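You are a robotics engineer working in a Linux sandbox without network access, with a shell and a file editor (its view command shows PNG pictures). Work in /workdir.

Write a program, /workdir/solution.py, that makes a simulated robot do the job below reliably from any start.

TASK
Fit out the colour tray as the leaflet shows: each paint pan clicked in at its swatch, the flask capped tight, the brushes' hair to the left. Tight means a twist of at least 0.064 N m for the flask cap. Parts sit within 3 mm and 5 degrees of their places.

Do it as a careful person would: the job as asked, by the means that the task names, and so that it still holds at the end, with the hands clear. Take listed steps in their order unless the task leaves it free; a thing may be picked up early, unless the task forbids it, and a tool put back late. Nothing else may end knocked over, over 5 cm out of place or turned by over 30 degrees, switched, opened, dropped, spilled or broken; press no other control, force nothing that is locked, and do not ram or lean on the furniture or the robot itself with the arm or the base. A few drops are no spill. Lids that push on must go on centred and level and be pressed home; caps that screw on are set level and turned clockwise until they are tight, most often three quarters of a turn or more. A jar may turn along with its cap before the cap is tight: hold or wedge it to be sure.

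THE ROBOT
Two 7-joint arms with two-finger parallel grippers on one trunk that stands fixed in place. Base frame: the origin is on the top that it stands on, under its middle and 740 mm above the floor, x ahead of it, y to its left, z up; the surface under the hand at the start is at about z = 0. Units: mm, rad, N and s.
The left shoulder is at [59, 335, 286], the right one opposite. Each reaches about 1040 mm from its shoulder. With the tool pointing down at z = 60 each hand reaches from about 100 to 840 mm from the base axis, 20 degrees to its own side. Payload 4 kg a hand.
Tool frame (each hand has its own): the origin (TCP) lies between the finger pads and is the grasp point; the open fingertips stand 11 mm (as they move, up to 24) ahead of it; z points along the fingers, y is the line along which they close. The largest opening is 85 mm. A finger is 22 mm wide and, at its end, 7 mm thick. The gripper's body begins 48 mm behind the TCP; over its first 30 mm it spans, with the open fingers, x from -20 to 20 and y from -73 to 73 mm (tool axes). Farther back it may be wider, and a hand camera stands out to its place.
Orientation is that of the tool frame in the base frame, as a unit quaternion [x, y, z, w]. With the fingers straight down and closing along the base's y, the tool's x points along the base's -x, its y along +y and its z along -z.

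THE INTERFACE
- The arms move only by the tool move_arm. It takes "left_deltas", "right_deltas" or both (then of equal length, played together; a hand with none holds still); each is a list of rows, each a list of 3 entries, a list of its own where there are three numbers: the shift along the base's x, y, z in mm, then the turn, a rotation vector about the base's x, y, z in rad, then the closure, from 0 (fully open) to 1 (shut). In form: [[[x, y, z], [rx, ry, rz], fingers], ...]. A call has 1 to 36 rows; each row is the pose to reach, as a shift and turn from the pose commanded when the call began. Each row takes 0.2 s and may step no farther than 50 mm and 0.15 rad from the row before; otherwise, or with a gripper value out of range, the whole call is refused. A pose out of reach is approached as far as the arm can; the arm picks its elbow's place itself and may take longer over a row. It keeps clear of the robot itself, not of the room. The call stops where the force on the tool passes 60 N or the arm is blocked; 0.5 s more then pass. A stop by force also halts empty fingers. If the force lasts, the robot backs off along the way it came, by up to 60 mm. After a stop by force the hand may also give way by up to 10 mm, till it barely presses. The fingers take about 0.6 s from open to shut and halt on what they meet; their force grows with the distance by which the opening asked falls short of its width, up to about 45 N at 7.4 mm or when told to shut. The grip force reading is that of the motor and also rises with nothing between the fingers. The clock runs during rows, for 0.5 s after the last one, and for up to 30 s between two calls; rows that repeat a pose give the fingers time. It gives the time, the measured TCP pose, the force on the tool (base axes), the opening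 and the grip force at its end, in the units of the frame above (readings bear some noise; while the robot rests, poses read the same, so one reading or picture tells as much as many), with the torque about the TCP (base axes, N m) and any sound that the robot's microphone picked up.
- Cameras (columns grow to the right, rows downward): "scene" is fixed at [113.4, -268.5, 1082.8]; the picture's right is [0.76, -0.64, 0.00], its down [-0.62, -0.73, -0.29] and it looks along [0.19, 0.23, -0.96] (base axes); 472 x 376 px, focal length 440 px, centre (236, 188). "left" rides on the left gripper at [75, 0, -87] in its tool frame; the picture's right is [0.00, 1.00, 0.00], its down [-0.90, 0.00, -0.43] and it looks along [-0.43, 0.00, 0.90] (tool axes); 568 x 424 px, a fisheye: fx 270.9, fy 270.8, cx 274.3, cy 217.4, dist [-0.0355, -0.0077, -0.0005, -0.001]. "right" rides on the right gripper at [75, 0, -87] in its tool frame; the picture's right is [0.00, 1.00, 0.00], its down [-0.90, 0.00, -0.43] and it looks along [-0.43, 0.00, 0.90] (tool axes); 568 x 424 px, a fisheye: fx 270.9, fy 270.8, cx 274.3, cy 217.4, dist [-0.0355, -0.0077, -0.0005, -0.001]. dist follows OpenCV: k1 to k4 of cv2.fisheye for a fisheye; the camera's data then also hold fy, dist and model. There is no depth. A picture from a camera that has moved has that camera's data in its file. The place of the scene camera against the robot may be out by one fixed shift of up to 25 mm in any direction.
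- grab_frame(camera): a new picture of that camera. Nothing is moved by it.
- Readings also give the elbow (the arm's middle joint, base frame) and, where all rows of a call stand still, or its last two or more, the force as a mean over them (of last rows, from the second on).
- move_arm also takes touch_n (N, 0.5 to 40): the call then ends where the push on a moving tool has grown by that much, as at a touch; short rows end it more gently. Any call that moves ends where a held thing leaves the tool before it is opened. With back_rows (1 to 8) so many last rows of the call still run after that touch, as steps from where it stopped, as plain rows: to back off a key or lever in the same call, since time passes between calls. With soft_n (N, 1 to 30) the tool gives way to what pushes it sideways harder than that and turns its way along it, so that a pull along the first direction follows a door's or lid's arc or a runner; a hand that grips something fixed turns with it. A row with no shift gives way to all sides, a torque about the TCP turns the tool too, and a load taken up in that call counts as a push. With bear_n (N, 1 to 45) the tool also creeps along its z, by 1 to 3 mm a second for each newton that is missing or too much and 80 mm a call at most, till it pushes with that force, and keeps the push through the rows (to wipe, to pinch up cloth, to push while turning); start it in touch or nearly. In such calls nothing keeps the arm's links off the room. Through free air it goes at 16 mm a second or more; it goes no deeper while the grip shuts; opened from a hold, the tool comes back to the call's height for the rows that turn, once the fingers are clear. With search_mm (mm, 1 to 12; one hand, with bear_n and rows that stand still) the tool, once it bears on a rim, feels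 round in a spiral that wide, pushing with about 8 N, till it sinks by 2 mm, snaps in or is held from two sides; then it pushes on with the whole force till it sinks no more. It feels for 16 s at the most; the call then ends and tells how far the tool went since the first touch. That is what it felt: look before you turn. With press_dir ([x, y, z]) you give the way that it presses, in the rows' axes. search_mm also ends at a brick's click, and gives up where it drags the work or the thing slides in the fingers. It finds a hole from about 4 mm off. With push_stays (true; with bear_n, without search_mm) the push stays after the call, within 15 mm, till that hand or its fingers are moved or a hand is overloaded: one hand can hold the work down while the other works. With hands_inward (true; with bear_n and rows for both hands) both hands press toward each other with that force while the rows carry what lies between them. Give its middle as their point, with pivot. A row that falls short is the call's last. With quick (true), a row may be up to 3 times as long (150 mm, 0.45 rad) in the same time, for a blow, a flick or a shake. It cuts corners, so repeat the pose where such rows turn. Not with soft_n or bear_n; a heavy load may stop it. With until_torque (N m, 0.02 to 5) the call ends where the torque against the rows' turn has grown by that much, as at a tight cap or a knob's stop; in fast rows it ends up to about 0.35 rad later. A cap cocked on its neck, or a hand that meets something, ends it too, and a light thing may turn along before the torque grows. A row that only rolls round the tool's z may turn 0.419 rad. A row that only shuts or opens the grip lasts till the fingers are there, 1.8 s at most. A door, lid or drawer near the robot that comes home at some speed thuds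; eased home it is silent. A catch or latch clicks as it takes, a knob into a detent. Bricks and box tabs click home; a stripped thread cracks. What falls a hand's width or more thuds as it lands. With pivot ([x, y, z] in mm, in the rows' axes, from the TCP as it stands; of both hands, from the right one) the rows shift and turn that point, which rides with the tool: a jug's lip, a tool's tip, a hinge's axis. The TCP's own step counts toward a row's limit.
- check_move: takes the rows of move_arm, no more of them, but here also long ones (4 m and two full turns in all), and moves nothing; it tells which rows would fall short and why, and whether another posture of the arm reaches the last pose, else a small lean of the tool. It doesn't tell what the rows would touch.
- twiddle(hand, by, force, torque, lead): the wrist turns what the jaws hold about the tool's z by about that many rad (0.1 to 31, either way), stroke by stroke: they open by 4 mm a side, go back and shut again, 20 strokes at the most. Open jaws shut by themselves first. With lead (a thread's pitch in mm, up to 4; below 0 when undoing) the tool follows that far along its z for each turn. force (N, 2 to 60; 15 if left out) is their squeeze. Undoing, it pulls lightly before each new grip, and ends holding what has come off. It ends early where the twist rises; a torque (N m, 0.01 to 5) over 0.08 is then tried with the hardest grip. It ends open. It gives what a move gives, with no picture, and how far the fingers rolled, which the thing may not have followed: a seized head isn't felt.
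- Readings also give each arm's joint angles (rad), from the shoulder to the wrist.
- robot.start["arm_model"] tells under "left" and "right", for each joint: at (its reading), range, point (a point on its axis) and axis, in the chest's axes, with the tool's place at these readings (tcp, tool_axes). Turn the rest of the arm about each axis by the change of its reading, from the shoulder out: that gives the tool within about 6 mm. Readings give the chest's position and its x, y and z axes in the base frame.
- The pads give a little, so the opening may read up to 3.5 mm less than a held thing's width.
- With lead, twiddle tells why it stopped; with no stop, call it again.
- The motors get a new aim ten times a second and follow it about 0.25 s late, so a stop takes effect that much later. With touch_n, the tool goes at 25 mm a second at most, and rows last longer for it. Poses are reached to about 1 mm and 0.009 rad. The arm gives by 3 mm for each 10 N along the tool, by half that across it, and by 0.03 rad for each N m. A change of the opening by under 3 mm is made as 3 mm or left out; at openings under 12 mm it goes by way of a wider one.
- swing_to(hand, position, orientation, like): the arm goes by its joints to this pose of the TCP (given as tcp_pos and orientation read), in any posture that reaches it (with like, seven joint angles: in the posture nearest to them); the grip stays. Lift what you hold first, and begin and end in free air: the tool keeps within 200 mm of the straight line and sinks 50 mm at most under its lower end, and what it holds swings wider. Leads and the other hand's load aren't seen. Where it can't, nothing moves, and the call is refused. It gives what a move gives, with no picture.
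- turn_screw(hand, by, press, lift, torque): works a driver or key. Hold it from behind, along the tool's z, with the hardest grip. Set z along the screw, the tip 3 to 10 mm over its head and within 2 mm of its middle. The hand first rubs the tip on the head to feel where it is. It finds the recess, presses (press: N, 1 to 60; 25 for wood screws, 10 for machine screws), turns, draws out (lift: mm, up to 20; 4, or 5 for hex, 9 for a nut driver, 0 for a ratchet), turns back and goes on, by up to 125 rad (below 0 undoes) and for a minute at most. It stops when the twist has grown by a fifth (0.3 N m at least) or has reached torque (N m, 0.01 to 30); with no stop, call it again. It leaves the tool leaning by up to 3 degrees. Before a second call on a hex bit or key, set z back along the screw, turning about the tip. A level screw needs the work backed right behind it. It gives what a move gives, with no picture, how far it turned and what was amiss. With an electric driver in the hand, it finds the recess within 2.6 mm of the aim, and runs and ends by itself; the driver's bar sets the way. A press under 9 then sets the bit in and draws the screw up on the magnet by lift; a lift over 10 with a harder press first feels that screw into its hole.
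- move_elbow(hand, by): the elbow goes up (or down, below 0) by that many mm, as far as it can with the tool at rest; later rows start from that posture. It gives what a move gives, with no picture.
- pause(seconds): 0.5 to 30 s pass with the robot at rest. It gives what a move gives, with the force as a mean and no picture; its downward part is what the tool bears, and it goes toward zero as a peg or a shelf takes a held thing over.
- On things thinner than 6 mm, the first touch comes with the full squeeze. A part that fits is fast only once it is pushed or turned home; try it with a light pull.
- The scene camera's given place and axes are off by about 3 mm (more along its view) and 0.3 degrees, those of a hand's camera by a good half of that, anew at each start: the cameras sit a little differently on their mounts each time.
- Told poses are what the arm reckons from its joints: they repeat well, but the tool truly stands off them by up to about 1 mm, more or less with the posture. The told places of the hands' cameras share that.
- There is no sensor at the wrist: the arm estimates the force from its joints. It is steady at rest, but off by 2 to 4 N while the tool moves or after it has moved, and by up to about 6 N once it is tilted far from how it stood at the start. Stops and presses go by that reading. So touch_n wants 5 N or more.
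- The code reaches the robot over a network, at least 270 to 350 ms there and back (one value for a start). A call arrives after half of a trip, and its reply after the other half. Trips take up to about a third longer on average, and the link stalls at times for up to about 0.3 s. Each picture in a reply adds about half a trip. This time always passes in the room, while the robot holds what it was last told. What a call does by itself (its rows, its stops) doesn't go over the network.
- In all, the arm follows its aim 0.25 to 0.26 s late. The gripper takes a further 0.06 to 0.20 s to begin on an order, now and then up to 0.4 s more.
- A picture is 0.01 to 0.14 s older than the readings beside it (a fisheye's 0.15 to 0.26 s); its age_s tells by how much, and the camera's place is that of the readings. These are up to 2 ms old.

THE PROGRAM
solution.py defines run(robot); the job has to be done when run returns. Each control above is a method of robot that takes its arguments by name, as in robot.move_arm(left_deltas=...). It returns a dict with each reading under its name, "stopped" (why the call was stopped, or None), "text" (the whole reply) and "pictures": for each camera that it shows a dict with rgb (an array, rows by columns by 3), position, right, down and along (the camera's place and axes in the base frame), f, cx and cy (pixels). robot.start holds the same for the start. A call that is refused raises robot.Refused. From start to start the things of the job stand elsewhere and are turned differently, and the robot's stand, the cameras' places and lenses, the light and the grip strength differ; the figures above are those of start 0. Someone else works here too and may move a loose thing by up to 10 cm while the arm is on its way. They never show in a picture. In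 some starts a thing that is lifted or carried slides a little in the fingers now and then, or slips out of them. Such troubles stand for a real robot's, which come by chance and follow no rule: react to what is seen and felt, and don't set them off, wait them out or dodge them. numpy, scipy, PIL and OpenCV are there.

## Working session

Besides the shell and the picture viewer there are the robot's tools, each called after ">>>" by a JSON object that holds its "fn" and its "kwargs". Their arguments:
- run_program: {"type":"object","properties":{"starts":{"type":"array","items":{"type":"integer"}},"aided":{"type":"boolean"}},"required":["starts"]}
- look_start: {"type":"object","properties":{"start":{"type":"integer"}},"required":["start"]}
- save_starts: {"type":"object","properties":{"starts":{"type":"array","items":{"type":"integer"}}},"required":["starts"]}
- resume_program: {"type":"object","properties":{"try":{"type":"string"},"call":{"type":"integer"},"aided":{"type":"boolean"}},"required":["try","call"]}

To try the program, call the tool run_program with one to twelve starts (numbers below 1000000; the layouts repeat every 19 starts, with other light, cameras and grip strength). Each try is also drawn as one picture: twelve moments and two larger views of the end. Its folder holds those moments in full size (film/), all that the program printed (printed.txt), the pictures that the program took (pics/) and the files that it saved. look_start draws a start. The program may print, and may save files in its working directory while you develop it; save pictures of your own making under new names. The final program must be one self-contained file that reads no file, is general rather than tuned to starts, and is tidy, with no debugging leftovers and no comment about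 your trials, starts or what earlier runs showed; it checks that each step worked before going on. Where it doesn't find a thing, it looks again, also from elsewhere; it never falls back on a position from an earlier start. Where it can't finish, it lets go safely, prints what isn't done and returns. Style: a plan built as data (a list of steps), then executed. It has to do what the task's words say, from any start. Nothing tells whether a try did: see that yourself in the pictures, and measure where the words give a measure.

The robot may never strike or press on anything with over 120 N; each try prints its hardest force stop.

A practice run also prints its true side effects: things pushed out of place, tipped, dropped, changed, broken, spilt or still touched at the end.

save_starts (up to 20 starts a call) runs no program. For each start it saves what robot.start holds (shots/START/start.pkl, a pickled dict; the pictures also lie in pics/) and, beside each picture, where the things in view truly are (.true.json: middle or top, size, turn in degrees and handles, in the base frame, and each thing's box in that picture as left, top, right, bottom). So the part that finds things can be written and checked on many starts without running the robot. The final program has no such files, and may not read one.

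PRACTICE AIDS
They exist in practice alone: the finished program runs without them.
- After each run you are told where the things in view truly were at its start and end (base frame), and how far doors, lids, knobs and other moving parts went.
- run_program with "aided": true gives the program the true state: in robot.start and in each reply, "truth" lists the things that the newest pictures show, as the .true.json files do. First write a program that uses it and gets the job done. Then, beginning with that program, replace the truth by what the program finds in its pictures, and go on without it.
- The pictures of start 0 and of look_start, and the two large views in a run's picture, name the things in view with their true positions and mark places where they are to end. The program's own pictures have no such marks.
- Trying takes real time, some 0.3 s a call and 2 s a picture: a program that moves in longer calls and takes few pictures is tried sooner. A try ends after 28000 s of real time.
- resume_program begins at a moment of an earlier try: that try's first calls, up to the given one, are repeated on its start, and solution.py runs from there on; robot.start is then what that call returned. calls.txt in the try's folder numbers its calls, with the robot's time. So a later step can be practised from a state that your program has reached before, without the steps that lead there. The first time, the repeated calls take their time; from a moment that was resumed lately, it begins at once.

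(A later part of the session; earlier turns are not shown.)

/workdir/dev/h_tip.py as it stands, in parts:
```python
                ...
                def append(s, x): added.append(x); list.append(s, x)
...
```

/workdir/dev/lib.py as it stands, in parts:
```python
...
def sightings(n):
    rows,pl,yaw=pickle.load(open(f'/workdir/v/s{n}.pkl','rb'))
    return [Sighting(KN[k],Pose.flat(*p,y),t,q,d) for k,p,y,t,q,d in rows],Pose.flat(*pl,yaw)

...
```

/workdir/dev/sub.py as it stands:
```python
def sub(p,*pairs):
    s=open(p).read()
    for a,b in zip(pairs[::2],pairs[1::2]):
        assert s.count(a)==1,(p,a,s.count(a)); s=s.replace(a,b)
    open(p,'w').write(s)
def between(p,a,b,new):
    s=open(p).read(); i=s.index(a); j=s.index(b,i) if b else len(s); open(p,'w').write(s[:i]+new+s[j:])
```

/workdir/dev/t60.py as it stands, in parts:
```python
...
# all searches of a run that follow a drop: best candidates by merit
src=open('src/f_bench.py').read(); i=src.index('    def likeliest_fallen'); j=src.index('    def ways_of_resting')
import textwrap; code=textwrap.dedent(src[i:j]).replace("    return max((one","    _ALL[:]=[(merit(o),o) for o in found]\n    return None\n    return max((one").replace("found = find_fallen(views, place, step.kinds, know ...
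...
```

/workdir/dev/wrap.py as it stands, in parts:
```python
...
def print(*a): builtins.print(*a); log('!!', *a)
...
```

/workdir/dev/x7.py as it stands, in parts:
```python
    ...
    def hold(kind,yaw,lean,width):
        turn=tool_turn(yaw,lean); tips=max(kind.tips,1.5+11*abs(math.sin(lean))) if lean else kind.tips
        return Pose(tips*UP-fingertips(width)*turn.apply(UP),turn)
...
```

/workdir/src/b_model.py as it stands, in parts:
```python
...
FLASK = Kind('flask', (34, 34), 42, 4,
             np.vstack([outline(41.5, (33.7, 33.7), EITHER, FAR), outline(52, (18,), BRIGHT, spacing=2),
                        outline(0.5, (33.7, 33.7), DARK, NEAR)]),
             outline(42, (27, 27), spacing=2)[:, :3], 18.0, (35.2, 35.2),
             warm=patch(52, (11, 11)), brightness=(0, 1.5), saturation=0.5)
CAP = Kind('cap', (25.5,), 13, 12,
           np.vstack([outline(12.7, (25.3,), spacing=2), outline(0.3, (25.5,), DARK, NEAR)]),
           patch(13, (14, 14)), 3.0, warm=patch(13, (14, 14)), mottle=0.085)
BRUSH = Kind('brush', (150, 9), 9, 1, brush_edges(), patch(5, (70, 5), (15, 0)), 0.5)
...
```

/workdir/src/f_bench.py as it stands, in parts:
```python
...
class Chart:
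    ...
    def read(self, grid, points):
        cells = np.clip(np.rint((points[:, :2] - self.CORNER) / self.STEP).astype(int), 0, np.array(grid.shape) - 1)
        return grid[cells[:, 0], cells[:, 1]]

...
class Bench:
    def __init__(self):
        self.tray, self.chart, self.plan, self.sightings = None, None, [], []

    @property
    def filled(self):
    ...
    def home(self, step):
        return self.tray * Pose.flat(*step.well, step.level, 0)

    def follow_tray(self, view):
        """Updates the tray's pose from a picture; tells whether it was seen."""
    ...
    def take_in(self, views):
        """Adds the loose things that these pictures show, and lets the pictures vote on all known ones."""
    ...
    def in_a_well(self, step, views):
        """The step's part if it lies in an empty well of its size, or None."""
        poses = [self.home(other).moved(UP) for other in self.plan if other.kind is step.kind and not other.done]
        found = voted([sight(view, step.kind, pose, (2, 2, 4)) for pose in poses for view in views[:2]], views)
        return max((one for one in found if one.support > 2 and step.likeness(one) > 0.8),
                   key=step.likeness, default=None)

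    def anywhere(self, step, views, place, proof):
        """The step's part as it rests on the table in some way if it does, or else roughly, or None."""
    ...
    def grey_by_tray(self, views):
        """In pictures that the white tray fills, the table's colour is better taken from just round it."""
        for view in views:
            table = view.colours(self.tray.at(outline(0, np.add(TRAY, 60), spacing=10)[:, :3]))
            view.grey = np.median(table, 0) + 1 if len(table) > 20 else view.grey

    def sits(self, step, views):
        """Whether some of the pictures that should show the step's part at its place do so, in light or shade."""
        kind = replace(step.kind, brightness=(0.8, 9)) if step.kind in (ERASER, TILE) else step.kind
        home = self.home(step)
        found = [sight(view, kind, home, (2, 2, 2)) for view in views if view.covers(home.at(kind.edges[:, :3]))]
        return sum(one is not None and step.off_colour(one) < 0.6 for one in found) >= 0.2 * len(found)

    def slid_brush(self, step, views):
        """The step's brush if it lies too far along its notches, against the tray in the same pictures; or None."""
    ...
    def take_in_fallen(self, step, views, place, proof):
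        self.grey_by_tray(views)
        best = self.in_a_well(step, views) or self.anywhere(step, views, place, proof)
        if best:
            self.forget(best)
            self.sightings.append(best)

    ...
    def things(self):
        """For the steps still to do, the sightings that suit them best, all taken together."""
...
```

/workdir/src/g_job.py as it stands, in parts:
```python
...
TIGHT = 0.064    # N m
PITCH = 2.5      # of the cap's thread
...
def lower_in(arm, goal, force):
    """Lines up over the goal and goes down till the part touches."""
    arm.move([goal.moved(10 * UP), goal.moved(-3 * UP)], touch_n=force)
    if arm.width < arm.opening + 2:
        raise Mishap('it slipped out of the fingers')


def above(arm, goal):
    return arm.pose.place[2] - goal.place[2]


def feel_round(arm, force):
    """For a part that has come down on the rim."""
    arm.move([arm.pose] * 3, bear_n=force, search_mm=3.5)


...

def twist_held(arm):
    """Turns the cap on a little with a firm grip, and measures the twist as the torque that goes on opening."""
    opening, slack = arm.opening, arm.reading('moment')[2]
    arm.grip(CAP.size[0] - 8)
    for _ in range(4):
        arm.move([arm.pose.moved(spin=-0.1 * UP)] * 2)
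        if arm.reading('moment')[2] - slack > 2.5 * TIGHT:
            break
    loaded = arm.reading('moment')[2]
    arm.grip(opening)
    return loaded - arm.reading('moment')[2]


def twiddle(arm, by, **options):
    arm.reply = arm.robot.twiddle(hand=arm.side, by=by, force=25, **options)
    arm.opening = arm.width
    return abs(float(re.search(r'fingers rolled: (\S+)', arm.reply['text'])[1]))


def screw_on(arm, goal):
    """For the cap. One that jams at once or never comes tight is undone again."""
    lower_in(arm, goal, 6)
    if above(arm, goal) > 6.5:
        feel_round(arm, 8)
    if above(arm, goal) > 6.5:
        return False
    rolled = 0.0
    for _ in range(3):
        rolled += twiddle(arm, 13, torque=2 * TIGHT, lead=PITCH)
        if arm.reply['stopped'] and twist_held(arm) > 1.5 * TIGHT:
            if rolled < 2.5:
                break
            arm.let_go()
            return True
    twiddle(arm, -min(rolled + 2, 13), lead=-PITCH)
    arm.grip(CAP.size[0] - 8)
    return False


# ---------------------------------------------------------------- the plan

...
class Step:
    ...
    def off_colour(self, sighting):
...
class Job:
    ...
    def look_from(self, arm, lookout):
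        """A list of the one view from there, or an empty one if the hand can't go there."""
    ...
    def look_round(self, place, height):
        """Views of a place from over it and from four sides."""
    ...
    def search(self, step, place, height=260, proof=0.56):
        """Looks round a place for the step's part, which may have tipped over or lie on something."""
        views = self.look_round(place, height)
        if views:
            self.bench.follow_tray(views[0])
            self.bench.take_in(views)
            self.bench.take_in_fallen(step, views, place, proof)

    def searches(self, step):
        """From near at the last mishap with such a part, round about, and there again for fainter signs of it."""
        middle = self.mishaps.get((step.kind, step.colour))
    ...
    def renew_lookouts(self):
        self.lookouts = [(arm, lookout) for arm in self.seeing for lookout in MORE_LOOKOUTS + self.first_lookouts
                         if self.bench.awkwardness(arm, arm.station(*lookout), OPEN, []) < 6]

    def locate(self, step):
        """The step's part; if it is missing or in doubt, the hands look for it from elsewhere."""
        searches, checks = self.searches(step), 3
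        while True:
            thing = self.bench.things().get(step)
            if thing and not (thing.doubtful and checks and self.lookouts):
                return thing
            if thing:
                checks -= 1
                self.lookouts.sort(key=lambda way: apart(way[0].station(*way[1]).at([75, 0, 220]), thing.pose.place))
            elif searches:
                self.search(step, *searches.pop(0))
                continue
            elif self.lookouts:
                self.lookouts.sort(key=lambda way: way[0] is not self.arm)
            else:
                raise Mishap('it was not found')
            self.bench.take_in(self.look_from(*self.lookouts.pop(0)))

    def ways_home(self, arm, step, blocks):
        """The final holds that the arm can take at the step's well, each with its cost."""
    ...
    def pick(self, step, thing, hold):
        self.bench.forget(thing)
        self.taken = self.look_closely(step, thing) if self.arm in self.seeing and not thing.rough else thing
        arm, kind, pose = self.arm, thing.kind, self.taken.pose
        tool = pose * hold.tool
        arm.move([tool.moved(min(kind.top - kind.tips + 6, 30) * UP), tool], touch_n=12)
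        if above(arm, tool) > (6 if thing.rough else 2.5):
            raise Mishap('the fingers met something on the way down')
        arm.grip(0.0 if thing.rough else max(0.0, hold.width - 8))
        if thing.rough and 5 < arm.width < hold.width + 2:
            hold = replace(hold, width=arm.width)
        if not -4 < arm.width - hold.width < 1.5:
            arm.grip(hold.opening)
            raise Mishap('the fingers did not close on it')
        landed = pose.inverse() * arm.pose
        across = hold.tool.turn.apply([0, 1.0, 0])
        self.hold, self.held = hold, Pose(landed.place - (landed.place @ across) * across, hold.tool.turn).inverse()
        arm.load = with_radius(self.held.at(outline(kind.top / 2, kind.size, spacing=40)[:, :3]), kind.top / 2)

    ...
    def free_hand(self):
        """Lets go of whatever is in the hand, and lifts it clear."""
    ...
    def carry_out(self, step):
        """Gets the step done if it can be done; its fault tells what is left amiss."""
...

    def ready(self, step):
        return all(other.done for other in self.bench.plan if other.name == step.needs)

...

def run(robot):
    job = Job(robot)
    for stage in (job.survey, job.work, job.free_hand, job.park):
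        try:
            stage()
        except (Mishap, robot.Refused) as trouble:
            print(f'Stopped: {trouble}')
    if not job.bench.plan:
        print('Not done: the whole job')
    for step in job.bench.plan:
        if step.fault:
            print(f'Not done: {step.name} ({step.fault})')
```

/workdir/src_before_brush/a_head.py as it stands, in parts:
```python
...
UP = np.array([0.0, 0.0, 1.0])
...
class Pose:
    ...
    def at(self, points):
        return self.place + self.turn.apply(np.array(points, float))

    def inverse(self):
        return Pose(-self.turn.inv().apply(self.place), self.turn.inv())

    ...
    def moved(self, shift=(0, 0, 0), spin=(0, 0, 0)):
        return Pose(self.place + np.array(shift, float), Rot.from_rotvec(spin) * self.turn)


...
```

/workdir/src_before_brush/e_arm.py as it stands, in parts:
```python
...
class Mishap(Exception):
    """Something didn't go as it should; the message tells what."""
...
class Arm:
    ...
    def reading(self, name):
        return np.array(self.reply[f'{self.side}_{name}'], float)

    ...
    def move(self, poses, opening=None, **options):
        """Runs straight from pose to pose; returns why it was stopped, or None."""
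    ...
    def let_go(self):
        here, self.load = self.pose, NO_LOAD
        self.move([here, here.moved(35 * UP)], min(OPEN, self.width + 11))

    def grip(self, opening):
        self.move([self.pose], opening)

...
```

```bash
cd /workdir && for f in runs/*/log.txt; do awk -v F=$f '/^== /{f=($0 ~ /== flask cap/)} f && /search_mm/{print F; print prev; print; getline; print; getline; print} {prev=$0}' $f; done | cut -c1-260 | head -60; d=runs/051_start4017;  awk '/^== /{f=($0 ~ /== flask cap/)} f' $d/log.txt | cut -c1-260
```

```text
runs/015_start4/log.txt
#369 781.0 r 2 {'touch_n': 6} [ 400.8 -209.6   92. ] [-91.6  -0.1] w 25.8 F [-0.4 -3.8  1.1] Mz -0.1 stopped in row 2 (right hand): touch 
#370 799.0 r 3 {'bear_n': 8, 'search_mm': 3.5} [ 400.3 -209.7   85.4] [-91.3  -0.2] w 25.8 F [-1.3 -2.3  8.1] Mz -0.08  ['the right tool went since the first touch: [-0.1, 0.0, -0.6]']
#371 843.8 r twiddle0 {'hand': 'right', 'by': 14, 'force': 25, 'torque': 0.128, 'lead': 2.5} [ 399.4 -209.6   82.9] [-219.5    0.3] w 38.8 F [-0.5 -1.3 -0.6] Mz 0.0 the twist at the wrist rose to the torque asked for ['fingers rolled: 9.338', 'strokes: 5']
#372 845.7 r 1  [ 399.4 -209.6   82.9] [-219.5    0.3] w 25.8 F [-0.6 -1.2 -0.7] Mz 0.01  
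runs/029_start2015/log.txt
#658 1169.3 l 2 {'touch_n': 6} [392.9 -41.9  92. ] [-89.1  -0.5] w 25.7 F [-0.1  0.3 -1.1] Mz -0.03 stopped in row 2 (left hand): touch  q [  73   44   43   94  -35   55 -108]
#659 1187.3 l 3 {'bear_n': 8, 'search_mm': 3.5} [392.4 -41.7  84. ] [-89.   -0.2] w 25.7 F [-2.6  3.   7.8] Mz -0.02  ['the left tool went since the first touch: [-0.1, -0.2, -2.2]'] q [  72   45   41   94  -35   54 -108]
#660 1231.6 l twiddle0 {'hand': 'left', 'by': 13, 'force': 25, 'torque': 0.128, 'lead': 2.5} [391.1 -41.2  82.9] [-214.9    0.1] w 38.6 F [-0.1  0.  -0.7] Mz -0.05 the twist at the wrist rose to the torque asked for ['fingers rolled: 9.233', 'strokes: 5'] q [ 
#661 1233.0 l 1  [391.  -41.3  82.9] [-214.9    0.1] w 25.7 F [-0.2 -0.1 -0.7] Mz -0.05   q [ 47  39   0  93   0  46 -12]
runs/030_start2014/log.txt
#522 908.3 r 2 {'touch_n': 6} [ 389.3 -132.    93.5] [-89.8  -0.1] w 25.5 F [-1.2  0.3  1.1] Mz -0.02 stopped in row 2 (right hand): touch  q [ 15  30 -20 115  17  37  42]
#523 924.7 r 3 {'bear_n': 8, 'search_mm': 3.5} [ 389.2 -130.4   86.8] [-90.5  -0.3] w 25.5 F [-1.2  1.2  0.7] Mz 0.18 stopped in row 3 (right hand): it sank and bears again, or is held from two sides ['the right tool went since the first touch: [-0.1, 1.2, -6.
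#524 969.5 r twiddle0 {'hand': 'right', 'by': 13, 'force': 25, 'torque': 0.128, 'lead': 2.5} [ 388.6 -129.9   84.8] [-215.3   -0. ] w 38.7 F [-0.2 -0.2 -0.8] Mz 0.01 the twist at the wrist rose to the torque asked for ['fingers rolled: 9.163', 'strokes: 5'] q 
#525 971.5 r 1  [ 388.5 -130.    84.8] [-215.3   -0. ] w 25.5 F [-0.2  0.5 -0.8] Mz 0.01   q [ 41  29  13 115 -11  36 -55]
runs/030_start2017/log.txt
#316 609.2 l 2 {'touch_n': 6} [405.8 -60.4  91.7] [-86.1  -0.2] w 26.0 F [ 1.5  0.5 -0.1] Mz 0.03 stopped in row 2 (left hand): touch  q [  81   54   62   89  -51   68 -102]
#317 626.9 l 3 {'bear_n': 8, 'search_mm': 3.5} [405.3 -60.   84.8] [-88.1  -0.3] w 26.0 F [1.3 0.8 9.4] Mz -0.05  ['the left tool went since the first touch: [0.2, 0.6, -1.2]'] q [  80   54   59   90  -50   65 -101]
#318 671.7 l twiddle0 {'hand': 'left', 'by': 13, 'force': 25, 'torque': 0.128, 'lead': 2.5} [404.5 -59.7  82.3] [-215.2   -0.2] w 38.8 F [1.5 0.7 1.3] Mz -0.08 the twist at the wrist rose to the torque asked for ['fingers rolled: 9.25', 'strokes: 5'] q [53 42 
#319 673.7 l 1  [404.5 -59.7  82.3] [-215.2   -0.2] w 26.0 F [1.3 0.7 1.4] Mz -0.09   q [53 42  9 88 -9 49 -5]
runs/030_start2020/log.txt
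#371 680.5 l 2 {'touch_n': 6} [395.1 -27.   92.3] [-86.8   0.1] w 25.5 F [-0.7 -0.5 -1.5] Mz 0.15 stopped in row 2 (left hand): touch  q [  66   40   31   95  -25   50 -117]
#372 683.6 l 3 {'bear_n': 8, 'search_mm': 3.5} [394.9 -26.9  85.9] [-86.8   0.1] w 25.5 F [-0.9  0.4 -1. ] Mz 0.04 stopped in row 3 (left hand): it sank and bears again, or is held from two sides ['the left tool went since the first touch: [-0.7, 0.4, -5.5]'] 
#373 728.9 l twiddle0 {'hand': 'left', 'by': 13, 'force': 25, 'torque': 0.128, 'lead': 2.5} [394.4 -25.2  83.9] [-215.2    0.6] w 38.8 F [-2.  -0.1 -0.8] Mz -0.22 the twist at the wrist rose to the torque asked for ['fingers rolled: 9.25', 'strokes: 5'] q [ 43
#374 730.8 l 1  [394.3 -25.2  83.9] [-215.2    0.6] w 25.5 F [-2.3 -0.2 -0.7] Mz -0.21   q [ 43  38  -5  96   4  44 -15]
runs/031_start2025/log.txt
#809 1366.1 r 2 {'touch_n': 6} [309.9  45.9  89.6] [-0.1  0.1] w 25.7 F [0.7 1.3 1.4] Mz 0.04 stopped in row 2 (right hand): touch  q [ 48  35 -10 102   8  42 115]
#810 1382.1 r 3 {'bear_n': 8, 'search_mm': 3.5} [313.6  45.8  82.6] [0.  0.3] w 25.7 F [-0.1  1.1  0.3] Mz 0.06 stopped in row 3 (right hand): it sank and bears again, or is held from two sides ['the right tool went since the first touch: [3.6, 0.4, -6.8]'] q 
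#811 1426.6 r twiddle0 {'hand': 'right', 'by': 13, 'force': 25, 'torque': 0.128, 'lead': 2.5} [312.9  46.2  79.9] [-122.1   -0.3] w 38.6 F [0.1 0.8 0.1] Mz -0.05 the twist at the wrist rose to the torque asked for ['fingers rolled: 9.355', 'strokes: 5'] q [ 57
#812 1427.8 r 1  [312.9  46.3  80. ] [-122.1   -0.3] w 26.1 F [0.3 0.9 0.1] Mz -0.05   q [ 57  35   2 102  -2  41   4]
runs/032_start2021/log.txt
#347 678.5 r 2 {'touch_n': 6} [174.9 -87.   91.3] [-90.2  -0.1] w 25.5 F [ 0.5  0.4 -1.1] Mz -0.03 stopped in row 2 (right hand): touch  q [ 69  18   6 136  -4  25  30]
#348 696.2 r 3 {'bear_n': 8, 'search_mm': 3.5} [176.1 -87.7  83.1] [-90.8   0.4] w 25.5 F [-4.2  4.5  7. ] Mz 0.06  ['the right tool went since the first touch: [1.1, -0.6, -3.1]'] q [ 66  19   4 136  -4  22  30]
#349 740.7 r twiddle0 {'hand': 'right', 'by': 13, 'force': 25, 'torque': 0.128, 'lead': 2.5} [175.1 -88.1  80.8] [-219.3    0.3] w 38.7 F [-0.7  1.1 -0.7] Mz 0.28 the twist at the wrist rose to the torque asked for ['fingers rolled: 9.093', 'strokes: 5'] q [ 8
#350 742.6 r 1  [175.2 -88.1  80.8] [-219.3    0.3] w 25.5 F [-1.   1.  -0.4] Mz 0.35   q [ 87  22  29 136 -24  26 -77]
runs/034_start2033/log.txt
#300 530.9 r 2 {'touch_n': 6} [ 390.6 -120.2   92.5] [-89.2  -0.2] w 25.6 F [ 0.4 -0.3  3.2] Mz 0.02 stopped in row 2 (right hand): touch  q [ 14  31 -24 113  20  39  38]
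#301 536.1 r 3 {'bear_n': 8, 'search_mm': 3.5} [ 388.8 -120.3   86.2] [-89.2   0.1] w 25.6 F [-0.4 -1.5  4.1] Mz -0.01 stopped in row 3 (right hand): it sank and bears again, or is held from two sides ['the right tool went since the first touch: [-2.0, 0.1, -6
#302 581.3 r twiddle0 {'hand': 'right', 'by': 13, 'force': 25, 'torque': 0.128, 'lead': 2.5} [ 390.1 -121.4   84. ] [-213.9    0.1] w 38.9 F [ 0.3 -0.1  2. ] Mz 0.06 the twist at the wrist rose to the torque asked for ['fingers rolled: 9.163', 'strokes: 5'] q 
#303 583.2 r 1  [ 390.1 -121.5   84. ] [-213.9    0.1] w 25.6 F [ 0.2 -0.2  2.2] Mz 0.05   q [ 41  29  13 115 -11  35 -54]
runs/034_start2036/log.txt
#563 1029.7 l 2 {'touch_n': 6} [398.8 -76.2  92.2] [-89.    0.1] w 25.9 F [-0.4  0.3  1.5] Mz -0.04 stopped in row 2 (left hand): touch  q [  64   43   24   86  -20   54 -124]
#564 1035.0 l 3 {'bear_n': 8, 'search_mm': 3.5} [397.3 -74.3  85.4] [-89.5  -0.3] w 25.7 F [ 0.3 -1.3  1.6] Mz 0.05 stopped in row 3 (left hand): it sank and bears again, or is held from two sides ['the left tool went since the first touch: [-1.8, 2.4, -6.4]']
#565 1079.8 l twiddle0 {'hand': 'left', 'by': 13, 'force': 25, 'torque': 0.128, 'lead': 2.5} [396.9 -74.6  83.5] [-217.9   -0.1] w 38.9 F [-0.5  0.   0.4] Mz -0.09 the twist at the wrist rose to the torque asked for ['fingers rolled: 9.233', 'strokes: 5'] q [ 
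#566 1081.7 l 1  [396.9 -74.6  83.5] [-217.9   -0.1] w 25.7 F [-0.4  0.1  0.9] Mz -0.06   q [ 45  43  -8  86   6  50 -17]
runs/034_start2040/log.txt
#261 513.6 r 2 {'touch_n': 6} [178.9 -86.5  92.5] [-90.   -0.2] w 25.6 F [-1.1  0.7  2.2] Mz 0.29 stopped in row 2 (right hand): touch  q [ 76  18  15 136 -10  26  37]
#262 517.4 r 3 {'bear_n': 8, 'search_mm': 3.5} [178.5 -85.3  85.7] [-89.8   0. ] w 25.6 F [-1.2 -1.6  1.8] Mz 0.05 stopped in row 3 (right hand): it sank and bears again, or is held from two sides ['the right tool went since the first touch: [-0.3, 0.9, -6.5]'
#263 562.2 r twiddle0 {'hand': 'right', 'by': 13, 'force': 25, 'torque': 0.128, 'lead': 2.5} [177.3 -86.8  83.4] [-221.1    0.4] w 38.8 F [-1.1 -2.4 -1. ] Mz 0.11 the twist at the wrist rose to the torque asked for ['fingers rolled: 9.46', 'strokes: 5'] q [ 91
#264 564.2 r 1  [177.3 -86.8  83.4] [-221.1    0.4] w 26.0 F [-1.1 -2.4 -1. ] Mz 0.06   q [ 91  21  34 137 -27  26 -75]
runs/037_start2049/log.txt
#412 741.9 r 2 {'touch_n': 6} [407.  -36.6  92.3] [-89.8  -0.1] w 25.5 F [-1.2 -0.4 -0.8] Mz 0.03 stopped in row 2 (right hand): touch  q [ 41  34   2 102  -2  43  52]
#413 744.8 r 3 {'bear_n': 8, 'search_mm': 3.5} [406.4 -37.8  86.3] [-89.8   0.1] w 25.5 F [-1.5 -0.3  0. ] Mz -0.01 stopped in row 3 (right hand): it sank and bears again, or is held from two sides ['the right tool went since the first touch: [-0.6, -0.7, -5.7
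#414 789.5 r twiddle0 {'hand': 'right', 'by': 13, 'force': 25, 'torque': 0.128, 'lead': 2.5} [405.4 -36.9  83.9] [-217.6   -0.1] w 38.9 F [-1.  -0.4 -0.3] Mz -0.11 the twist at the wrist rose to the torque asked for ['fingers rolled: 9.25', 'strokes: 5'] q [ 5
#415 791.4 r 1  [405.5 -36.9  83.9] [-217.6   -0.1] w 25.5 F [-0.8 -0.3  0.2] Mz -0.08   q [ 56  36  24 103 -20  43 -58]
runs/037_start2051/log.txt
#272 528.8 r 2 {'touch_n': 6} [ 403.7 -157.2   91.8] [-88.9   0.1] w 25.6 F [ 0.5  0.7 -0.1] Mz -0.03 stopped in row 2 (right hand): touch  q [  7  31 -26 114  21  38  44]
#273 546.7 r 3 {'bear_n': 8, 'search_mm': 3.5} [ 404.9 -154.6   82.5] [-88.9   0.4] w 25.6 F [-6.6  2.8  8.4] Mz 0.1  ['the right tool went since the first touch: [0.7, 1.8, -3.4]'] q [  8  32 -25 114  21  37  43]
#274 591.5 r twiddle0 {'hand': 'right', 'by': 13, 'force': 25, 'torque': 0.128, 'lead': 2.5} [ 403.5 -156.1   80.8] [-212.7    0.3] w 38.9 F [1.  0.  0.8] Mz 0.11 the twist at the wrist rose to the torque asked for ['fingers rolled: 9.163', 'strokes: 5'] q [ 3
#275 593.4 r 1  [ 403.6 -156.1   80.8] [-212.7    0.3] w 25.6 F [ 1.1 -0.1  0.8] Mz 0.13   q [ 35  29  11 116  -9  34 -50]
== flask cap cpu 54
   take [ 104.3 -231.     0. ] 0.0 (25.5,) q1.07 4 left w 25.5 lean -23 staged
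#311 567.0 l 9  [ 258.  -203.7  108.7] [-142.4  -13.3] w 39.2 F [ 2.6  2.3 -0.1] Mz 0.08   q [ 70  44  13  80 -27  57 -82]
#312 569.8 l 9  [ 112.9 -230.5   55.7] [-179.9  -23.2] w 39.2 F [ 1.   0.1 -0.7] Mz 0.06   q [ 72  53   0  74 -25  61 -58]
#313 pic left 
   sight ('[ 103.8 -232.5    0. ] 0.0', 'share 1.00', array([42., 36., 25.]))
#314 572.4 l 2 {'touch_n': 12} [ 113.7 -233.2   27. ] [-179.9  -23.2] w 39.2 F [ 0.6 -0.8 -0.3] Mz -0.05   q [ 72  56   0  74 -26  59 -57]
#315 574.4 l 1  [ 113.6 -232.7   27.3] [-179.9  -23.2] w 25.9 F [ 1.9 -0.7 -0.1] Mz -0.08   q [ 72  56   0  74 -26  59 -57]
#317 579.9 l 9  [ 169.9 -160.    46.9] [-180.3  -22.8] w 25.9 F [ 0.1 -0.2  1.3] Mz 0.01   q [ 64  49   0  85 -24  57 -48]
#318 581.7 l 1 {'touch_n': 6} [ 169.6 -159.5   27.3] [-180.4  -23. ] w 25.9 F [0.9 0.9 5.1] Mz 0.06   q [ 64  51   0  86 -24  55 -47]
#319 583.7 l 2  [ 169.6 -159.6   60. ] [-180.2  -22.7] w 36.7 F [ 0.5 -0.8 -1.6] Mz 0.08   q [ 64  48   0  85 -24  58 -49]
   take [ 160. -160.    0.] 0.0 (25.5,) q1.05 2 left w 25.5 lean 0 direct
#321 587.6 l 5  [ 161.3 -164.1  110.4] [-180.1   -7.9] w 36.7 F [ 2.2 -0.1 -1.4] Mz 0.12   q [ 77  39   6  89 -14  54 -63]
#322 589.5 l 5  [ 160.2 -159.4   53.6] [-180.1    0.3] w 36.7 F [ 1.3 -0.2 -0.3] Mz 0.11   q [ 84  42  10  94  -9  43 -70]
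#323 pic left 
   sight ('[ 159.7 -160.3    0. ] 0.0', 'share 0.92', array([41., 37.,  5.]))
#324 592.2 l 2 {'touch_n': 12} [ 159.3 -160.7   26.1] [-180.1    0.3] w 36.7 F [ 1.5 -0.5  0.5] Mz 0.05   q [ 84  45   9  95 -10  39 -69]
#325 593.5 l 1  [ 159.8 -160.2   26.6] [-179.7   -0.2] w 25.9 F [ 1.  -0.9 -1.6] Mz 0.0   q [ 84  45   9  94 -10  40 -69]
#327 598.4 l 17  [395.4 -44.6  97.5] [-89.8   0.2] w 25.9 F [ 0.1 -0.2 -1. ] Mz 0.06   q [  69   42   34   92  -28   54 -114]
#328 pic left 
   tray True share 0.93 seen 0.53 dz -0.1
   held [-0.1  0.  26.6] -> [-0.1  0.  26.6] part at [395.3 -44.6  70.9] -89.8 tray [335.7  16.9   0. ] -89.7
#329 600.5 l 2 {'touch_n': 6} [396.6 -45.5  90.3] [-89.8   0.2] w 25.9 F [ 2.3  0.6 -2.1] Mz -0.06 stopped in row 2 (left hand): touch  q [  68   43   34   92  -28   53 -114]
#330 618.3 l 3 {'bear_n': 8, 'search_mm': 3.5} [395.  -43.2  84.6] [-91.1  -0.5] w 25.9 F [ 6.8 -2.5  4.9] Mz 0.04  ['the left tool went since the first touch: [-1.3, 1.6, -1.2]'] q [  68   42   33   94  -28   50 -112]
#331 664.1 l twiddle0 {'hand': 'left', 'by': 13, 'force': 25, 'torque': 0.128, 'lead': 2.5} [394.7 -42.2  82.3] [-215.6    0.3] w 38.9 F [ 1.7 -1.1 -2.2] Mz 0.06 the twist at the wrist rose to the torque asked for ['fingers rolled: 9.25', 'strokes: 5'] q [ 45 
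#332 665.9 l 1  [394.7 -42.2  82.3] [-215.6    0.3] w 25.9 F [ 1.4 -0.9 -2.4] Mz 0.05   q [ 45  40  -3  93   3  46 -15]
#333 667.2 l 2  [394.6 -42.5  82.3] [-220.9    0.3] w 25.9 F [ 0.8 -1.  -1. ] Mz 0.42   q [ 44  40  -4  93   4  46 -11]
#334 668.5 l 1  [394.6 -42.5  82.3] [-221.4    0.3] w 38.9 F [ 0.5 -0.3 -1.7] Mz 0.08   q [ 44  40  -5  93   5  46 -11]
   twist 0.340
#335 670.0 l 2  [394.4 -41.8 117.8] [-221.5    0.3] w 50.0 F [ 2.2  0.  -2.7] Mz -0.02   q [ 44  37  -5  91   4  51 -10]
   seat True above 2.0
```

```bash
cd /workdir && cp -r src src_047 && cat > /tmp/e1.py <<'EOF'
exec(open('dev/sub.py').read())
J,B='src/g_job.py','src/f_bench.py'
sub(B,'''        self.tray, self.chart, self.plan, self.sightings = None, None, [], []
''','''        self.tray, self.chart, self.plan, self.sightings = None, None, [], []
        self.in_well = None    # the step whose part the last search took to lie in a well
''','''        self.grey_by_tray(views)
        best = self.in_a_well(step, views) or self.anywhere(step, views, place, proof)
        if best:
''','''        """A part that seems to lie in a well for the second time may in truth lie askew on its rim."""
        self.grey_by_tray(views)
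        best = in_well = self.in_a_well(step, views)
        if in_well is None or self.in_well is step:
            best = self.anywhere(step, views, place, proof) or in_well
        self.in_well = step if best and best is in_well else None
        if best:
''','''        return sum(one is not None and step.off_colour(one) < 0.6 for one in found) >= 0.2 * len(found)
''','''        good = [one for one in found if one and step.off_colour(one) < 0.6]
        return len(found) < 3 or len(good) >= 0.2 * len(found)
''')
between(J,'def twist_held(arm):','# ---------------------------------------------------------------- the plan','''def twist_held(arm):
    """Turns the cap on a little with a firm grip, and measures the twist as the torque that goes on opening."""
    opening, slack = arm.opening, arm.reading('moment')[2]
    arm.grip(CAP.size[0] - 8)
    if abs(arm.width - CAP.size[0]) > 2:
        return 0.0
    for _ in range(4):
        arm.move([arm.pose.moved(spin=-0.1 * UP)] * 2)
        if arm.reading('moment')[2] - slack > 2.5 * TIGHT:
            break
    loaded = arm.reading('moment')[2]
    arm.grip(opening)
    return loaded - arm.reading('moment')[2]


def twiddle(arm, by, **options):
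    arm.reply = arm.robot.twiddle(hand=arm.side, by=by, force=25, **options)
    arm.opening = arm.width
    return abs(float(re.search(r'fingers rolled: (\\S+)', arm.reply['text'])[1]))


def unscrew(arm, by):
    twiddle(arm, -by, lead=-PITCH)
    arm.grip(CAP.size[0] - 8)


def screw_on(arm, goal):
    """For the cap. One that jams at once is undone again; one that doesn't go down and come tight is let go."""
    lower_in(arm, goal, 6)
    if above(arm, goal) > 6.5:
        feel_round(arm, 8)
    if above(arm, goal) > 6.5:
        return False
    rolled = 0.0
    for _ in range(2):
        rolled += twiddle(arm, 11, torque=2 * TIGHT, lead=PITCH)
        tight = arm.reply['stopped'] and twist_held(arm) > 1.5 * TIGHT
        if tight and rolled < 2.5:
            unscrew(arm, rolled + 2)
            return False
        down = above(arm, goal) < 4.5
        if tight or not down:
            break
    arm.let_go()
    if not (tight and down):
        raise Mishap('it did not come tight')
    return True


''')
sub(J,'''            self.bench.follow_tray(views[0])
            self.bench.take_in(views)
            self.bench.take_in_fallen(step, views, place, proof)
''','''            self.bench.follow_tray(views[0])
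            self.check(self.needed_for(step), views)
            self.bench.take_in(views)
            if self.ready(step):
                self.bench.take_in_fallen(step, views, place, proof)
''','''        while True:
            thing = self.bench.things().get(step)''','''        while self.ready(step):
            thing = self.bench.things().get(step)''','''            self.bench.take_in(self.look_from(*self.lookouts.pop(0)))
''','''            self.bench.take_in(self.look_from(*self.lookouts.pop(0)))
        raise Mishap(f'the {step.needs} is not at its place')
''','''        if thing.rough and 5 < arm.width < hold.width + 2:
''','''        if kind is CAP and pose.place[2] > FLASK.height and abs(arm.width - hold.width) < 2:
            unscrew(arm, 13)
            pose = arm.pose * hold.tool.inverse()
        if thing.rough and 5 < arm.width < hold.width + 2:
''')
between(J,'    def ready(self, step):','def run(robot):','''    def needed_for(self, step):
        return [other for other in self.bench.plan if other.name == step.needs]

    def ready(self, step):
        return all(other.done for other in self.needed_for(step))

    def check(self, steps, views):
        """A part that no longer sits at its place is to be fetched again."""
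        bench = self.bench
        for step in (step for step in steps if step.done and self.ready(step)):
            bench.grey_by_tray(views)
            slid = step.kind is BRUSH and bench.slid_brush(step, views)
            if slid:
                bench.sightings.append(slid)
            if slid or not bench.sits(step, views):
                step.done, step.fault = False, 'it is not at its place'
                self.mishaps[step.kind, step.colour] = bench.home(step).place
                print(f'{step.name}: {step.fault} at the check')

    def inspect(self):
        """Looks both halves of the tray over."""
        views = [view for x in (-60, 95) for view in self.look_round(self.bench.tray.at([x, -10, 0]), 260)]
        if any(map(self.bench.follow_tray, views)):
            self.check(self.bench.plan, views)

    def go_through(self):
        """Always takes the first step that is left to do, but passes over one that has failed twice."""
        failures = []
        self.renew_lookouts()
        while left := [step for step in self.bench.plan
                       if not step.done and self.ready(step) and failures.count(step) < 2]:
            step = left[0]
            try:
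                self.carry_out(step)
            except Mishap as mishap:
                step.fault = str(mishap)
                self.free_hand()
            if not step.done:
                failures.append(step)
                self.renew_lookouts()

    def work(self):
        """Goes through the plan and checks the outcome; then the same for what is left, as long as that gets on."""
        for _ in range(4):
            before = self.bench.filled
            self.go_through()
            if self.bench.filled == before:
                return
            self.inspect()


''')
EOF
python /tmp/e1.py && dev/build.sh && sed -n 140,310p src/d_find.py; cat dev/lib.py | head -60
```

```text
PALETTE = np.array([tint_of(*colour) for colour in PAINTS.values()])


def tuft_contrast(view, pose):
    """How clearly a thin, dull bar lies where a brush at this pose has its ferrule and hair; middling if hidden."""
    points = [(x, y, 5) for y in (-8, 0, 8) for x in range(-70, -30, 3)]
    pixels = view.pixels(pose.at(points)).reshape(3, -1, 2)
    (left, middle, right), seen = view.sample(pixels), view.shows(pixels).all(0)
    contrast = np.sqrt(np.maximum(0, ((middle - left) * (middle - right)).sum(1))) / (middle.sum(1) + 35)
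    dull = hsv(middle[-4:].mean(0) / view.grey)[1] < 0.4
    return dull * contrast[seen].mean() if seen.sum() > 6 else 0.045


def wrong_way_round(view, pose):
    return tuft_contrast(view, pose) < tuft_contrast(view, pose * Pose.flat(48, 0, 0, math.pi)) + 0.023


def appearance(view, kind, pose):
    """The colour of what lies at this pose, and whether it looks like a thing of this kind on the table."""
    face, around = view.colours(pose.at(kind.face)), view.colours(pose.at(kind.halo))
    if len(face) < 30 or len(around) < 10 or (kind is BRUSH and wrong_way_round(view, pose)):
        return None, False
    aloft = kind is BRUSH or pose.place[2] > 0
    colour, table = np.median(face, 0), view.grey if aloft else np.median(around, 0)
    hue, saturation, brightness = hsv(colour / (table + 1))
    mottle = np.linalg.norm(face - colour, axis=1).mean() / (np.linalg.norm(colour) + 20)
    even = aloft or np.mean(np.linalg.norm(around - table, axis=1) < 0.25 * np.linalg.norm(table)) > 0.4
    _, cast, light = hsv(table / view.grey)
    likely = (even and cast < np.interp(light, (0.5, 0.7), (0.42, 0.2)) and saturation <= kind.saturation
              and mottle <= kind.mottle and kind.brightness[0] < brightness < kind.brightness[1])
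    if likely and kind.warm is not None:
        warm = view.colours(pose.at(kind.warm))
        warm_hue, warm_saturation, _ = hsv(np.median(warm, 0) / (table + 1)) if len(warm) else (0, 0, 0)
        likely = 12 < warm_hue < 55 and warm_saturation > 0.3
    return tint_of(hue, saturation, 1.0 if kind is BRUSH else brightness), likely


def sight(view, kind, pose, reach=(3, 3, 6), score=0.9, proof=0.6):
    """A thing of this kind lying near this pose, or None. From near, that share of its edges is proof enough."""
    freedoms = SLIDE[:2] if kind.round else SLIDE
    fit = fit_edges(view, kind.edges, pose, np.array(reach[:len(freedoms)], float), freedoms)
    tint, likely = appearance(view, kind, fit.pose)
    distance = np.linalg.norm(view.place - fit.pose.place)
    if tint is None or fit.share <= 0.3 or fit.seen <= 0.8:
        return None
    unmistakable = distance < CLOSE and fit.share > proof
    upside_down = kind is PAN and fit.share < 0.7 and math.hypot(*tint[:2]) < 0.09 and tint[2] > 0.17
    if (likely or unmistakable) and not upside_down:
        return Sighting(kind, fit.pose, tint, fit.share, distance, score)
    return None


def sight_any_way(view, kind, place):
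    """The same for a thing on the table whose turn is not known."""
    poses = [Pose.flat(*place[:2], 0, degrees * DEG) for degrees in range(0, 360 // kind.symmetry, 30)]
    reach = (0.4 * kind.radius, 0.4 * kind.radius, 15)
    one = clearest(sight(view, kind, pose, reach) for pose in poses if appearance(view, kind, pose)[1])
    return one and replace(one, score=0.9 * one.share)


def edge_vectors(image, valid):
    """How clearly an edge runs through each pixel (up to 100), as a vector at twice the angle of its normal."""
    gx, gy = (cv2.Sobel(image, cv2.CV_32F, *order) / 8 for order in ((1, 0), (0, 1)))
    xx, yy, xy = (np.einsum('ijk,ijk->ij', a, b) for a, b in ((gx, gx), (gy, gy), (gx, gy)))
    return np.array([xx - yy, 2 * xy]) * (100 * valid / (xx + yy + 5.0 ** 2))


class EdgeGrid:
    """Edge vectors by level, row and column, sorted by their direction, for outlines to be laid on them."""
    WAYS = 18

    def __init__(self, vectors, margin):
        self.shape, self.margin = vectors.shape[1:], np.array(margin)
        self.edges = np.array([np.pad((vectors[0] * math.cos(a) + vectors[1] * math.sin(a)).astype(np.int16),
                                      np.column_stack([margin, margin]))
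                               for a in np.linspace(0, 2 * math.pi, self.WAYS, endpoint=False)])

    def peaks(self, size, scale, least, tilt=0.0, allowed=True):
        """Rows of score (up to 1), cell and turn where a circle or rectangle of this size lies on the edges."""
        radius, (depth, rows, columns) = np.linalg.norm(size) / 2, self.shape
        ring, symmetry = outline(0, size, spacing=radius / 4), 4 if size[0] == size[-1] else 2
        count = 1 if len(size) == 1 else int(2 * radius / symmetry) * (2 if size[0] > 5 * size[1] else 1)
        yaws = np.linspace(0, 2 * math.pi / symmetry, count, endpoint=False)
        tilts = [np.arange(-n, n + 1) * tilt / max(n, 1) for n in (int(size[k] * tilt / 10) for k in (0, -1))]
        turns = Rot.from_euler('ZYX', list(itertools.product(yaws, *tilts)))
        points, normals = (np.einsum('tij,pj->tpi', turns.as_matrix(), ring[:, k:k + 3]) for k in (0, 3))
        cells = np.rint(points * scale).astype(int)[..., ::-1] + self.margin
        ways = np.rint(np.arctan2(normals[..., 1], normals[..., 0]) / math.pi * self.WAYS).astype(int) % self.WAYS
        handicaps = (15 * len(ring) * np.linalg.norm(turns.apply(UP)[:, :2], axis=1)).astype(np.int16)
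        best = np.zeros(self.shape, np.int16)
        for handicap, *shape in zip(handicaps, ways, cells):
            parts = (self.edges[way, a:a + depth, b:b + rows, c:c + columns] for way, (a, b, c) in zip(*shape))
            best = np.maximum(best, sum(parts) - handicap)
        best *= allowed
        top = best.max(0)
        for row, column in np.argwhere((top > 100 * least * len(ring)) & (top >= cv2.dilate(top, np.ones((13, 13))))):
            cell = best[:, row, column].argmax(), row, column
            sums = self.edges[(ways, *np.moveaxis(cells + cell, 2, 0))].sum(1) - handicaps
            yield sums.max() / (100 * len(ring)), cell, turns[sums.argmax()]


def find_parts(view, kinds, skip):
    """All things of these kinds whose outlines show on the table, but for those at places to skip."""
    step, level, found = 1.7, 11, []
    image, valid, points = view.from_above(view.place + 90 * view.axes[2], 400, level, step)
    grid = EdgeGrid(edge_vectors(image, valid)[:, None], (0, 45, 45))
    for kind in kinds:
        zoom = (view.place[2] - level) / (view.place[2] - kind.edges[0, 2])
        for score, (_, row, column), turn in grid.peaks(kind.size, min(zoom, 1.3) / step, 0.55):
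            pose = Pose((view.place + (points[row, column] - view.place) / zoom) * [1, 1, 0], turn)
            if not skip(pose.place) and appearance(view, kind, pose)[1]:
                found.append(sight(view, kind, pose, score=score))
    return list(filter(None, found))


def brass_share(views, kind, pose):
    """How much of the room that a thing would take up is brass, in all the views together."""
    points = pose.at(patch(kind.height / 2, (0.7 * kind.size[0], 0.7 * kind.size[-1])))
    hue, saturation, _ = hsv(np.vstack([np.ones(3)] + [view.colours(points) / view.grey for view in views]))
    return np.mean((33 < hue) & (hue < 60) & (saturation > 0.4))


def find_fallen(views, middle, kinds, heights):
    """Things of these kinds near a place, level or tilted, that stand out over the known heights in all the views."""
    step, rise, vectors = 1.7, 3.0, []
    levels = np.arange(rise, 76, rise)[:, None, None]
    for z in levels.ravel():
        images, valid, (points, *_) = zip(*(view.from_above(middle, 130, z, step) for view in views))
        vectors.append(sum(map(edge_vectors, images, valid)) / np.maximum(4, sum(valid)))
    known = heights(points.reshape(-1, 3)).reshape(points.shape[:2])
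    grid = EdgeGrid(np.stack(vectors, 1) * (levels > known + 3), (11, 34, 34))
    for kind in kinds:
        size, top = ((100, 8), (25, 0, 5)) if kind is BRUSH else (kind.size, kind.height * UP)
        peaks = grid.peaks(size, 1 / np.array([step, step, rise]), 0.3, 24 * DEG, levels > known + kind.height - 8)
        for (score, (level, row, column), turn), way in itertools.product(peaks, (0, math.pi)):
            face = Pose(np.array([*points[row, column, :2], levels[level, 0, 0]]), turn * about_z(way))
            pose = raised(Pose(face.at(-np.array(top)), face.turn), max(known[row, column] - 3, 0.1))
            tints, likely = zip(*(appearance(view, kind, pose) for view in views))
            if sum(likely) > 1:
                brass = max(0.0, brass_share(views, kind, pose) - 0.7) if kind.name in ('cup', 'cap') else 0.0
                tint = np.median([tint for tint in tints if tint is not None], 0)
                yield Sighting(kind, pose, tint, score, 0, score + brass - 0.03 * likely.count(False))


def find_brushes(view):
    """Red and blue handles of a brush's length that have hair at one end, on their wooden rack or on the table."""
    step = 1.5
    image, valid, points = view.from_above(view.place + 90 * view.axes[2], 400, 16, step)
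    hue, saturation, _ = cv2.split(cv2.cvtColor(image / view.grey, cv2.COLOR_RGB2HSV))
    found = []
    for wanted, tolerance in ((0, 11), (218, 20)):
        mask = valid & (np.abs(wrap(hue - wanted, 360)) < tolerance) & (saturation > 0.4)
        mask = cv2.morphologyEx(mask.astype(np.uint8), cv2.MORPH_CLOSE, np.ones((3, 3)))
        for contour in cv2.findContours(mask, cv2.RETR_EXTERNAL, cv2.CHAIN_APPROX_NONE)[0]:
            thickness, length = step * np.sort(cv2.minAreaRect(contour)[1])
            if 80 < length < 120 and thickness < 16:
                rim = points[contour[:, 0, 1], contour[:, 0, 0]]
                axis = np.linalg.svd(rim - rim.mean(0), full_matrices=False)[2][0]
                beside = view.sample(view.pixels(rim[None] + 10 * np.cross(axis, UP) * [[[-1]], [[1]]]))
                level = RACK if np.median(hsv(beside.reshape(-1, 3) / view.grey)[1]) > 0.18 else 0.0
                middle = rim.mean(0) + (rim.mean(0) - view.place) * (RACK - level) / (view.place[2] - 16)
                poses = [Pose.flat(*(middle - 24 * way)[:2], level, heading(way)) for way in (axis, -axis)]
                found.append(clearest(sight(view, BRUSH, pose, (3, 3, 1)) for pose in poses))
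    return list(filter(None, found))


import sys,time,os; sys.path.insert(0,'/workdir')
from tools import *
for f in sorted(glob.glob('/workdir/src/[a-z]_*.py')): exec(compile(open(f).read(),f,'exec'))
np.set_printoptions(precision=2,suppress=True,linewidth=200)
def survey(n):
    d=sorted(glob.glob(f'/workdir/runs/00[678]_start{n}'))[-1]
    ps=[p for p in sorted(glob.glob(d+'/pics/*.png'),key=lambda p:int(os.path.basename(p).split('_')[0])) if 'scene' not in p]
    vs=[View(loadpic(p),85,np.zeros(6)) for p in ps]
    for v,p in zip(vs,ps): v.path=p
    return vs
def truth(n): return json.load(open(f'/workdir/shots/{n}/pics/000_scene.true.json'))['things']
def calibrated(n):
    vs=survey(n); pl,yaw=pickle.load(open('/workdir/v/trays.pkl','rb'))[n]; out={}
    for side in ('left','right'):
        mine=[v for v in vs if side in v.path]; fs=[(v,refit_tray(v,Pose.flat(pl[0],pl[1],0,yaw),())) for v in mine]; fs=[(v,f) for v,f in fs if f and f.share>.85]
        m,tray=calibrate(*zip(*fs)); out[side]=(m,tray,0)
        for v in mine: v.set_mount(m)
    return vs,out
KINDS=[PAN,ERASER,TILE,CUP,FLASK,CAP]
KN={k.name:k for k in KINDS+[BRUSH]}
def sightings(n):
    rows,pl,yaw=pickle.load(open(f'/workdir/v/s{n}.pkl','rb'))
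    return [Sighting(KN[k],Pose.flat(*p,y),t,q,d) for k,p,y,t,q,d in rows],Pose.flat(*pl,yaw)

def views_of(n):
    vs=survey(n); m=pickle.load(open('/workdir/v/mounts.pkl','rb'))[n]
    for v in vs: v.set_mount(m['left' if 'left' in v.path else 'right'])
    pl,yaw=pickle.load(open('/workdir/v/trays.pkl','rb'))[n]
    return vs,Pose.flat(pl[0],pl[1],0,yaw)

import re
def run_pics(run):
    """every picture of a full run: dict(n, side, view, step, tag, thing pose, truth)"""
    d='/workdir/runs/'+run; L=open(d+'/log.txt').read().split('\n'); ps=[p for p in sorted(glob.glob(d+'/pics/*.png'),key=lambda p:int(os.path.basename(p).split('_')[0])) if not os.path.basename(p).startswith('000')]
    m=[l for l in L if l.startswith('   mounts')][0]; ms=[np.array(eval(x)) for x in re.findall(r'array\((\[[^]]*\])\)',m)]
    out=[]; step=None; w={'r':85,'l':85}; take=None; tray=None
    for i,l in enumerate(L):
        if l.startswith('== '): step=l[3:].split(' cpu')[0]
        if l.startswith('   take'): t=re.findall(r'-?[\d.]+',l); take=Pose.flat(*map(float,t[:3]),float(t[3])*DEG)
        g=re.match(r'#\d+ [\d.]+ ([lr]) .* w ([\d.]+) F',l)
        if g: w[g[1]]=float(g[2])
        g=re.match(r'#(\d+) pic (\w+) ?(.*)',l)
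        if g:
            side=g[2]; v=View(loadpic(ps[len(out)]),w[side[0]],ms[side=='left']); v.path=ps[len(out)]
            tag='pick' if L[i+1].startswith('   sight') else 'held' if L[i+2].startswith('   held') else 'look'
            out.append(dict(run=run,n=int(g[1]),side=side,view=v,step=step,tag=tag,take=take,truth=[dict(zip(('name','centre','yaw','tilt'),t)) for t in (eval(g[3]) if g[3] else []) if 'colour' not in t[0]],next=L[i+1:i+3]))
    return out
def kind_of(step): return next(s.kind for s in make_plan(list(PAINTS)) if s.name==step)
def crop(view,pose,kind,half=70,z=3,draw=True):
    c=view.pixels(pose.at([0,0,kind.height])); im=view.picture['rgb'][:,:,::-1]
    M=np.array([[z,0,z*(half-c[0])],[0,z,z*(half-c[1])]],float); o=cv2.warpAffine(np.ascontiguousarray(im),M,(2*half*z,2*half*z),flags=cv2.INTER_CUBIC)
    if draw:
        for p in view.pixels(pose.at(kind.edges[:,:3])): cv2.circle(o,tuple(np.rint((p-c+half)*z).astype(int)),1,(255,0,255),-1)
    return o
```

```bash
cd /workdir && d=runs/051_start4018; grep -n -E "^==|!!|fallen|take |sits" $d/log.txt | tail -42 | cut -c1-220; ls $d/pics | tail -5; grep -n "flask" $d/printed.txt | head
```

```text
219:   fallen 5 views at [282.4 100.8   0. ] ('[281.6 101.7   0.1] 158.8', (19, 30), 11, '0.74', 'tilt 0')
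221:   take [281.7 100.7   0. ] 159.3 (19, 30) q0.94 5 right w 30 lean 0 direct
236:== grey pan cpu 43
237:   take [167.1  45.5   0. ] 79.3 (19, 30) q0.90 10 right w 30 lean 0 direct
251:== black pan cpu 44
252:   take [289.  153.3   0. ] 104.8 (19, 30) q0.90 12 right w 30 lean 0 direct
266:== eraser cpu 44
268:   take [ 176.4 -127.6    0. ] 68.3 (22, 34) q1.09 5 left w 34 lean 0 direct
282:== mixing tile cpu 45
284:   take [ 193. -480.    0.] 162.9 (100, 48) q0.88 2 right w 48 lean -16 staged
293:   take [ 340. -460.    0.] 150.0 (100, 48) q1.02 2 right w 48 lean 0 direct
308:== back cup cpu 47
309:   take [ 456.7 -430.1    0. ] 0.0 (37.5,) q1.07 3 right w 37.5 lean 0 direct
322:== front cup cpu 49
323:   take [ 378.6 -336.6    0. ] 0.0 (37.5,) q1.03 4 right w 37.5 lean 0 direct
336:== flask cpu 50
337:   take [ 269.6 -363.     0. ] 50.9 (34, 34) q0.90 4 right w 34 lean -8 staged
346:   take [ 340. -360.    0.] 60.0 (34, 34) q1.00 2 right w 34 lean 0 direct
359:== flask cap cpu 52
361:   take [ 222.8 -289.9    0. ] 0.0 (25.5,) q1.16 5 left w 25.5 lean 0 direct
393:!! flask cap: it could not be seated; trying again
412:   take [268.5 -25.6  57. ] 89.7 (25.5,) q0.85 4 left w 25.5 lean 0 direct
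432:== red brush cpu 59
433:   take [ 514.4 -106.2   11.5] -93.2 (150, 9) q0.98 6 left w 9 lean 0 direct
447:== blue brush cpu 59
449:   take [ 477.7 -103.7   11.5] -93.5 (150, 9) q1.07 6 right w 9 lean 0 direct
464:== inspect cpu 60
492:   sits flask 0 5
493:!! flask: it is not at its place at the check
516:== flask cpu 65
532:   fallen 5 views at [270.1 -27.1  14. ] None
550:   fallen 5 views at [440.1 -27.1  14. ] None
563:   fallen 5 views at [355.1 120.1  14. ] None
579:   fallen 5 views at [185.1 120.1  14. ] None
596:   fallen 5 views at [100.1 -27.1  14. ] None
610:   fallen 5 views at [ 185.1 -174.3   14. ] None
626:   fallen 5 views at [ 355.1 -174.3   14. ] None
642:   fallen 5 views at [270.1 -27.1  14. ] ('[252.3 -12.6  18. ] 7.5', (34, 34), 42, '0.53', 'tilt 0')
643:   take [252.3 -12.6  18. ] 7.5 (40, 40) q0.78R 4 right w 40 lean 0 staged
665:   fallen 5 views at [180. 100.   0.] None
666:   take [181.7  96.    0. ] 29.5 (34, 34) q0.74 4 right w 34 lean 0 direct
680:== inspect cpu 124
680_right.png
683_right.json
683_right.png
687_right.json
687_right.png
2:flask cap: it could not be seated; trying again
3:flask: it is not at its place at the check
```

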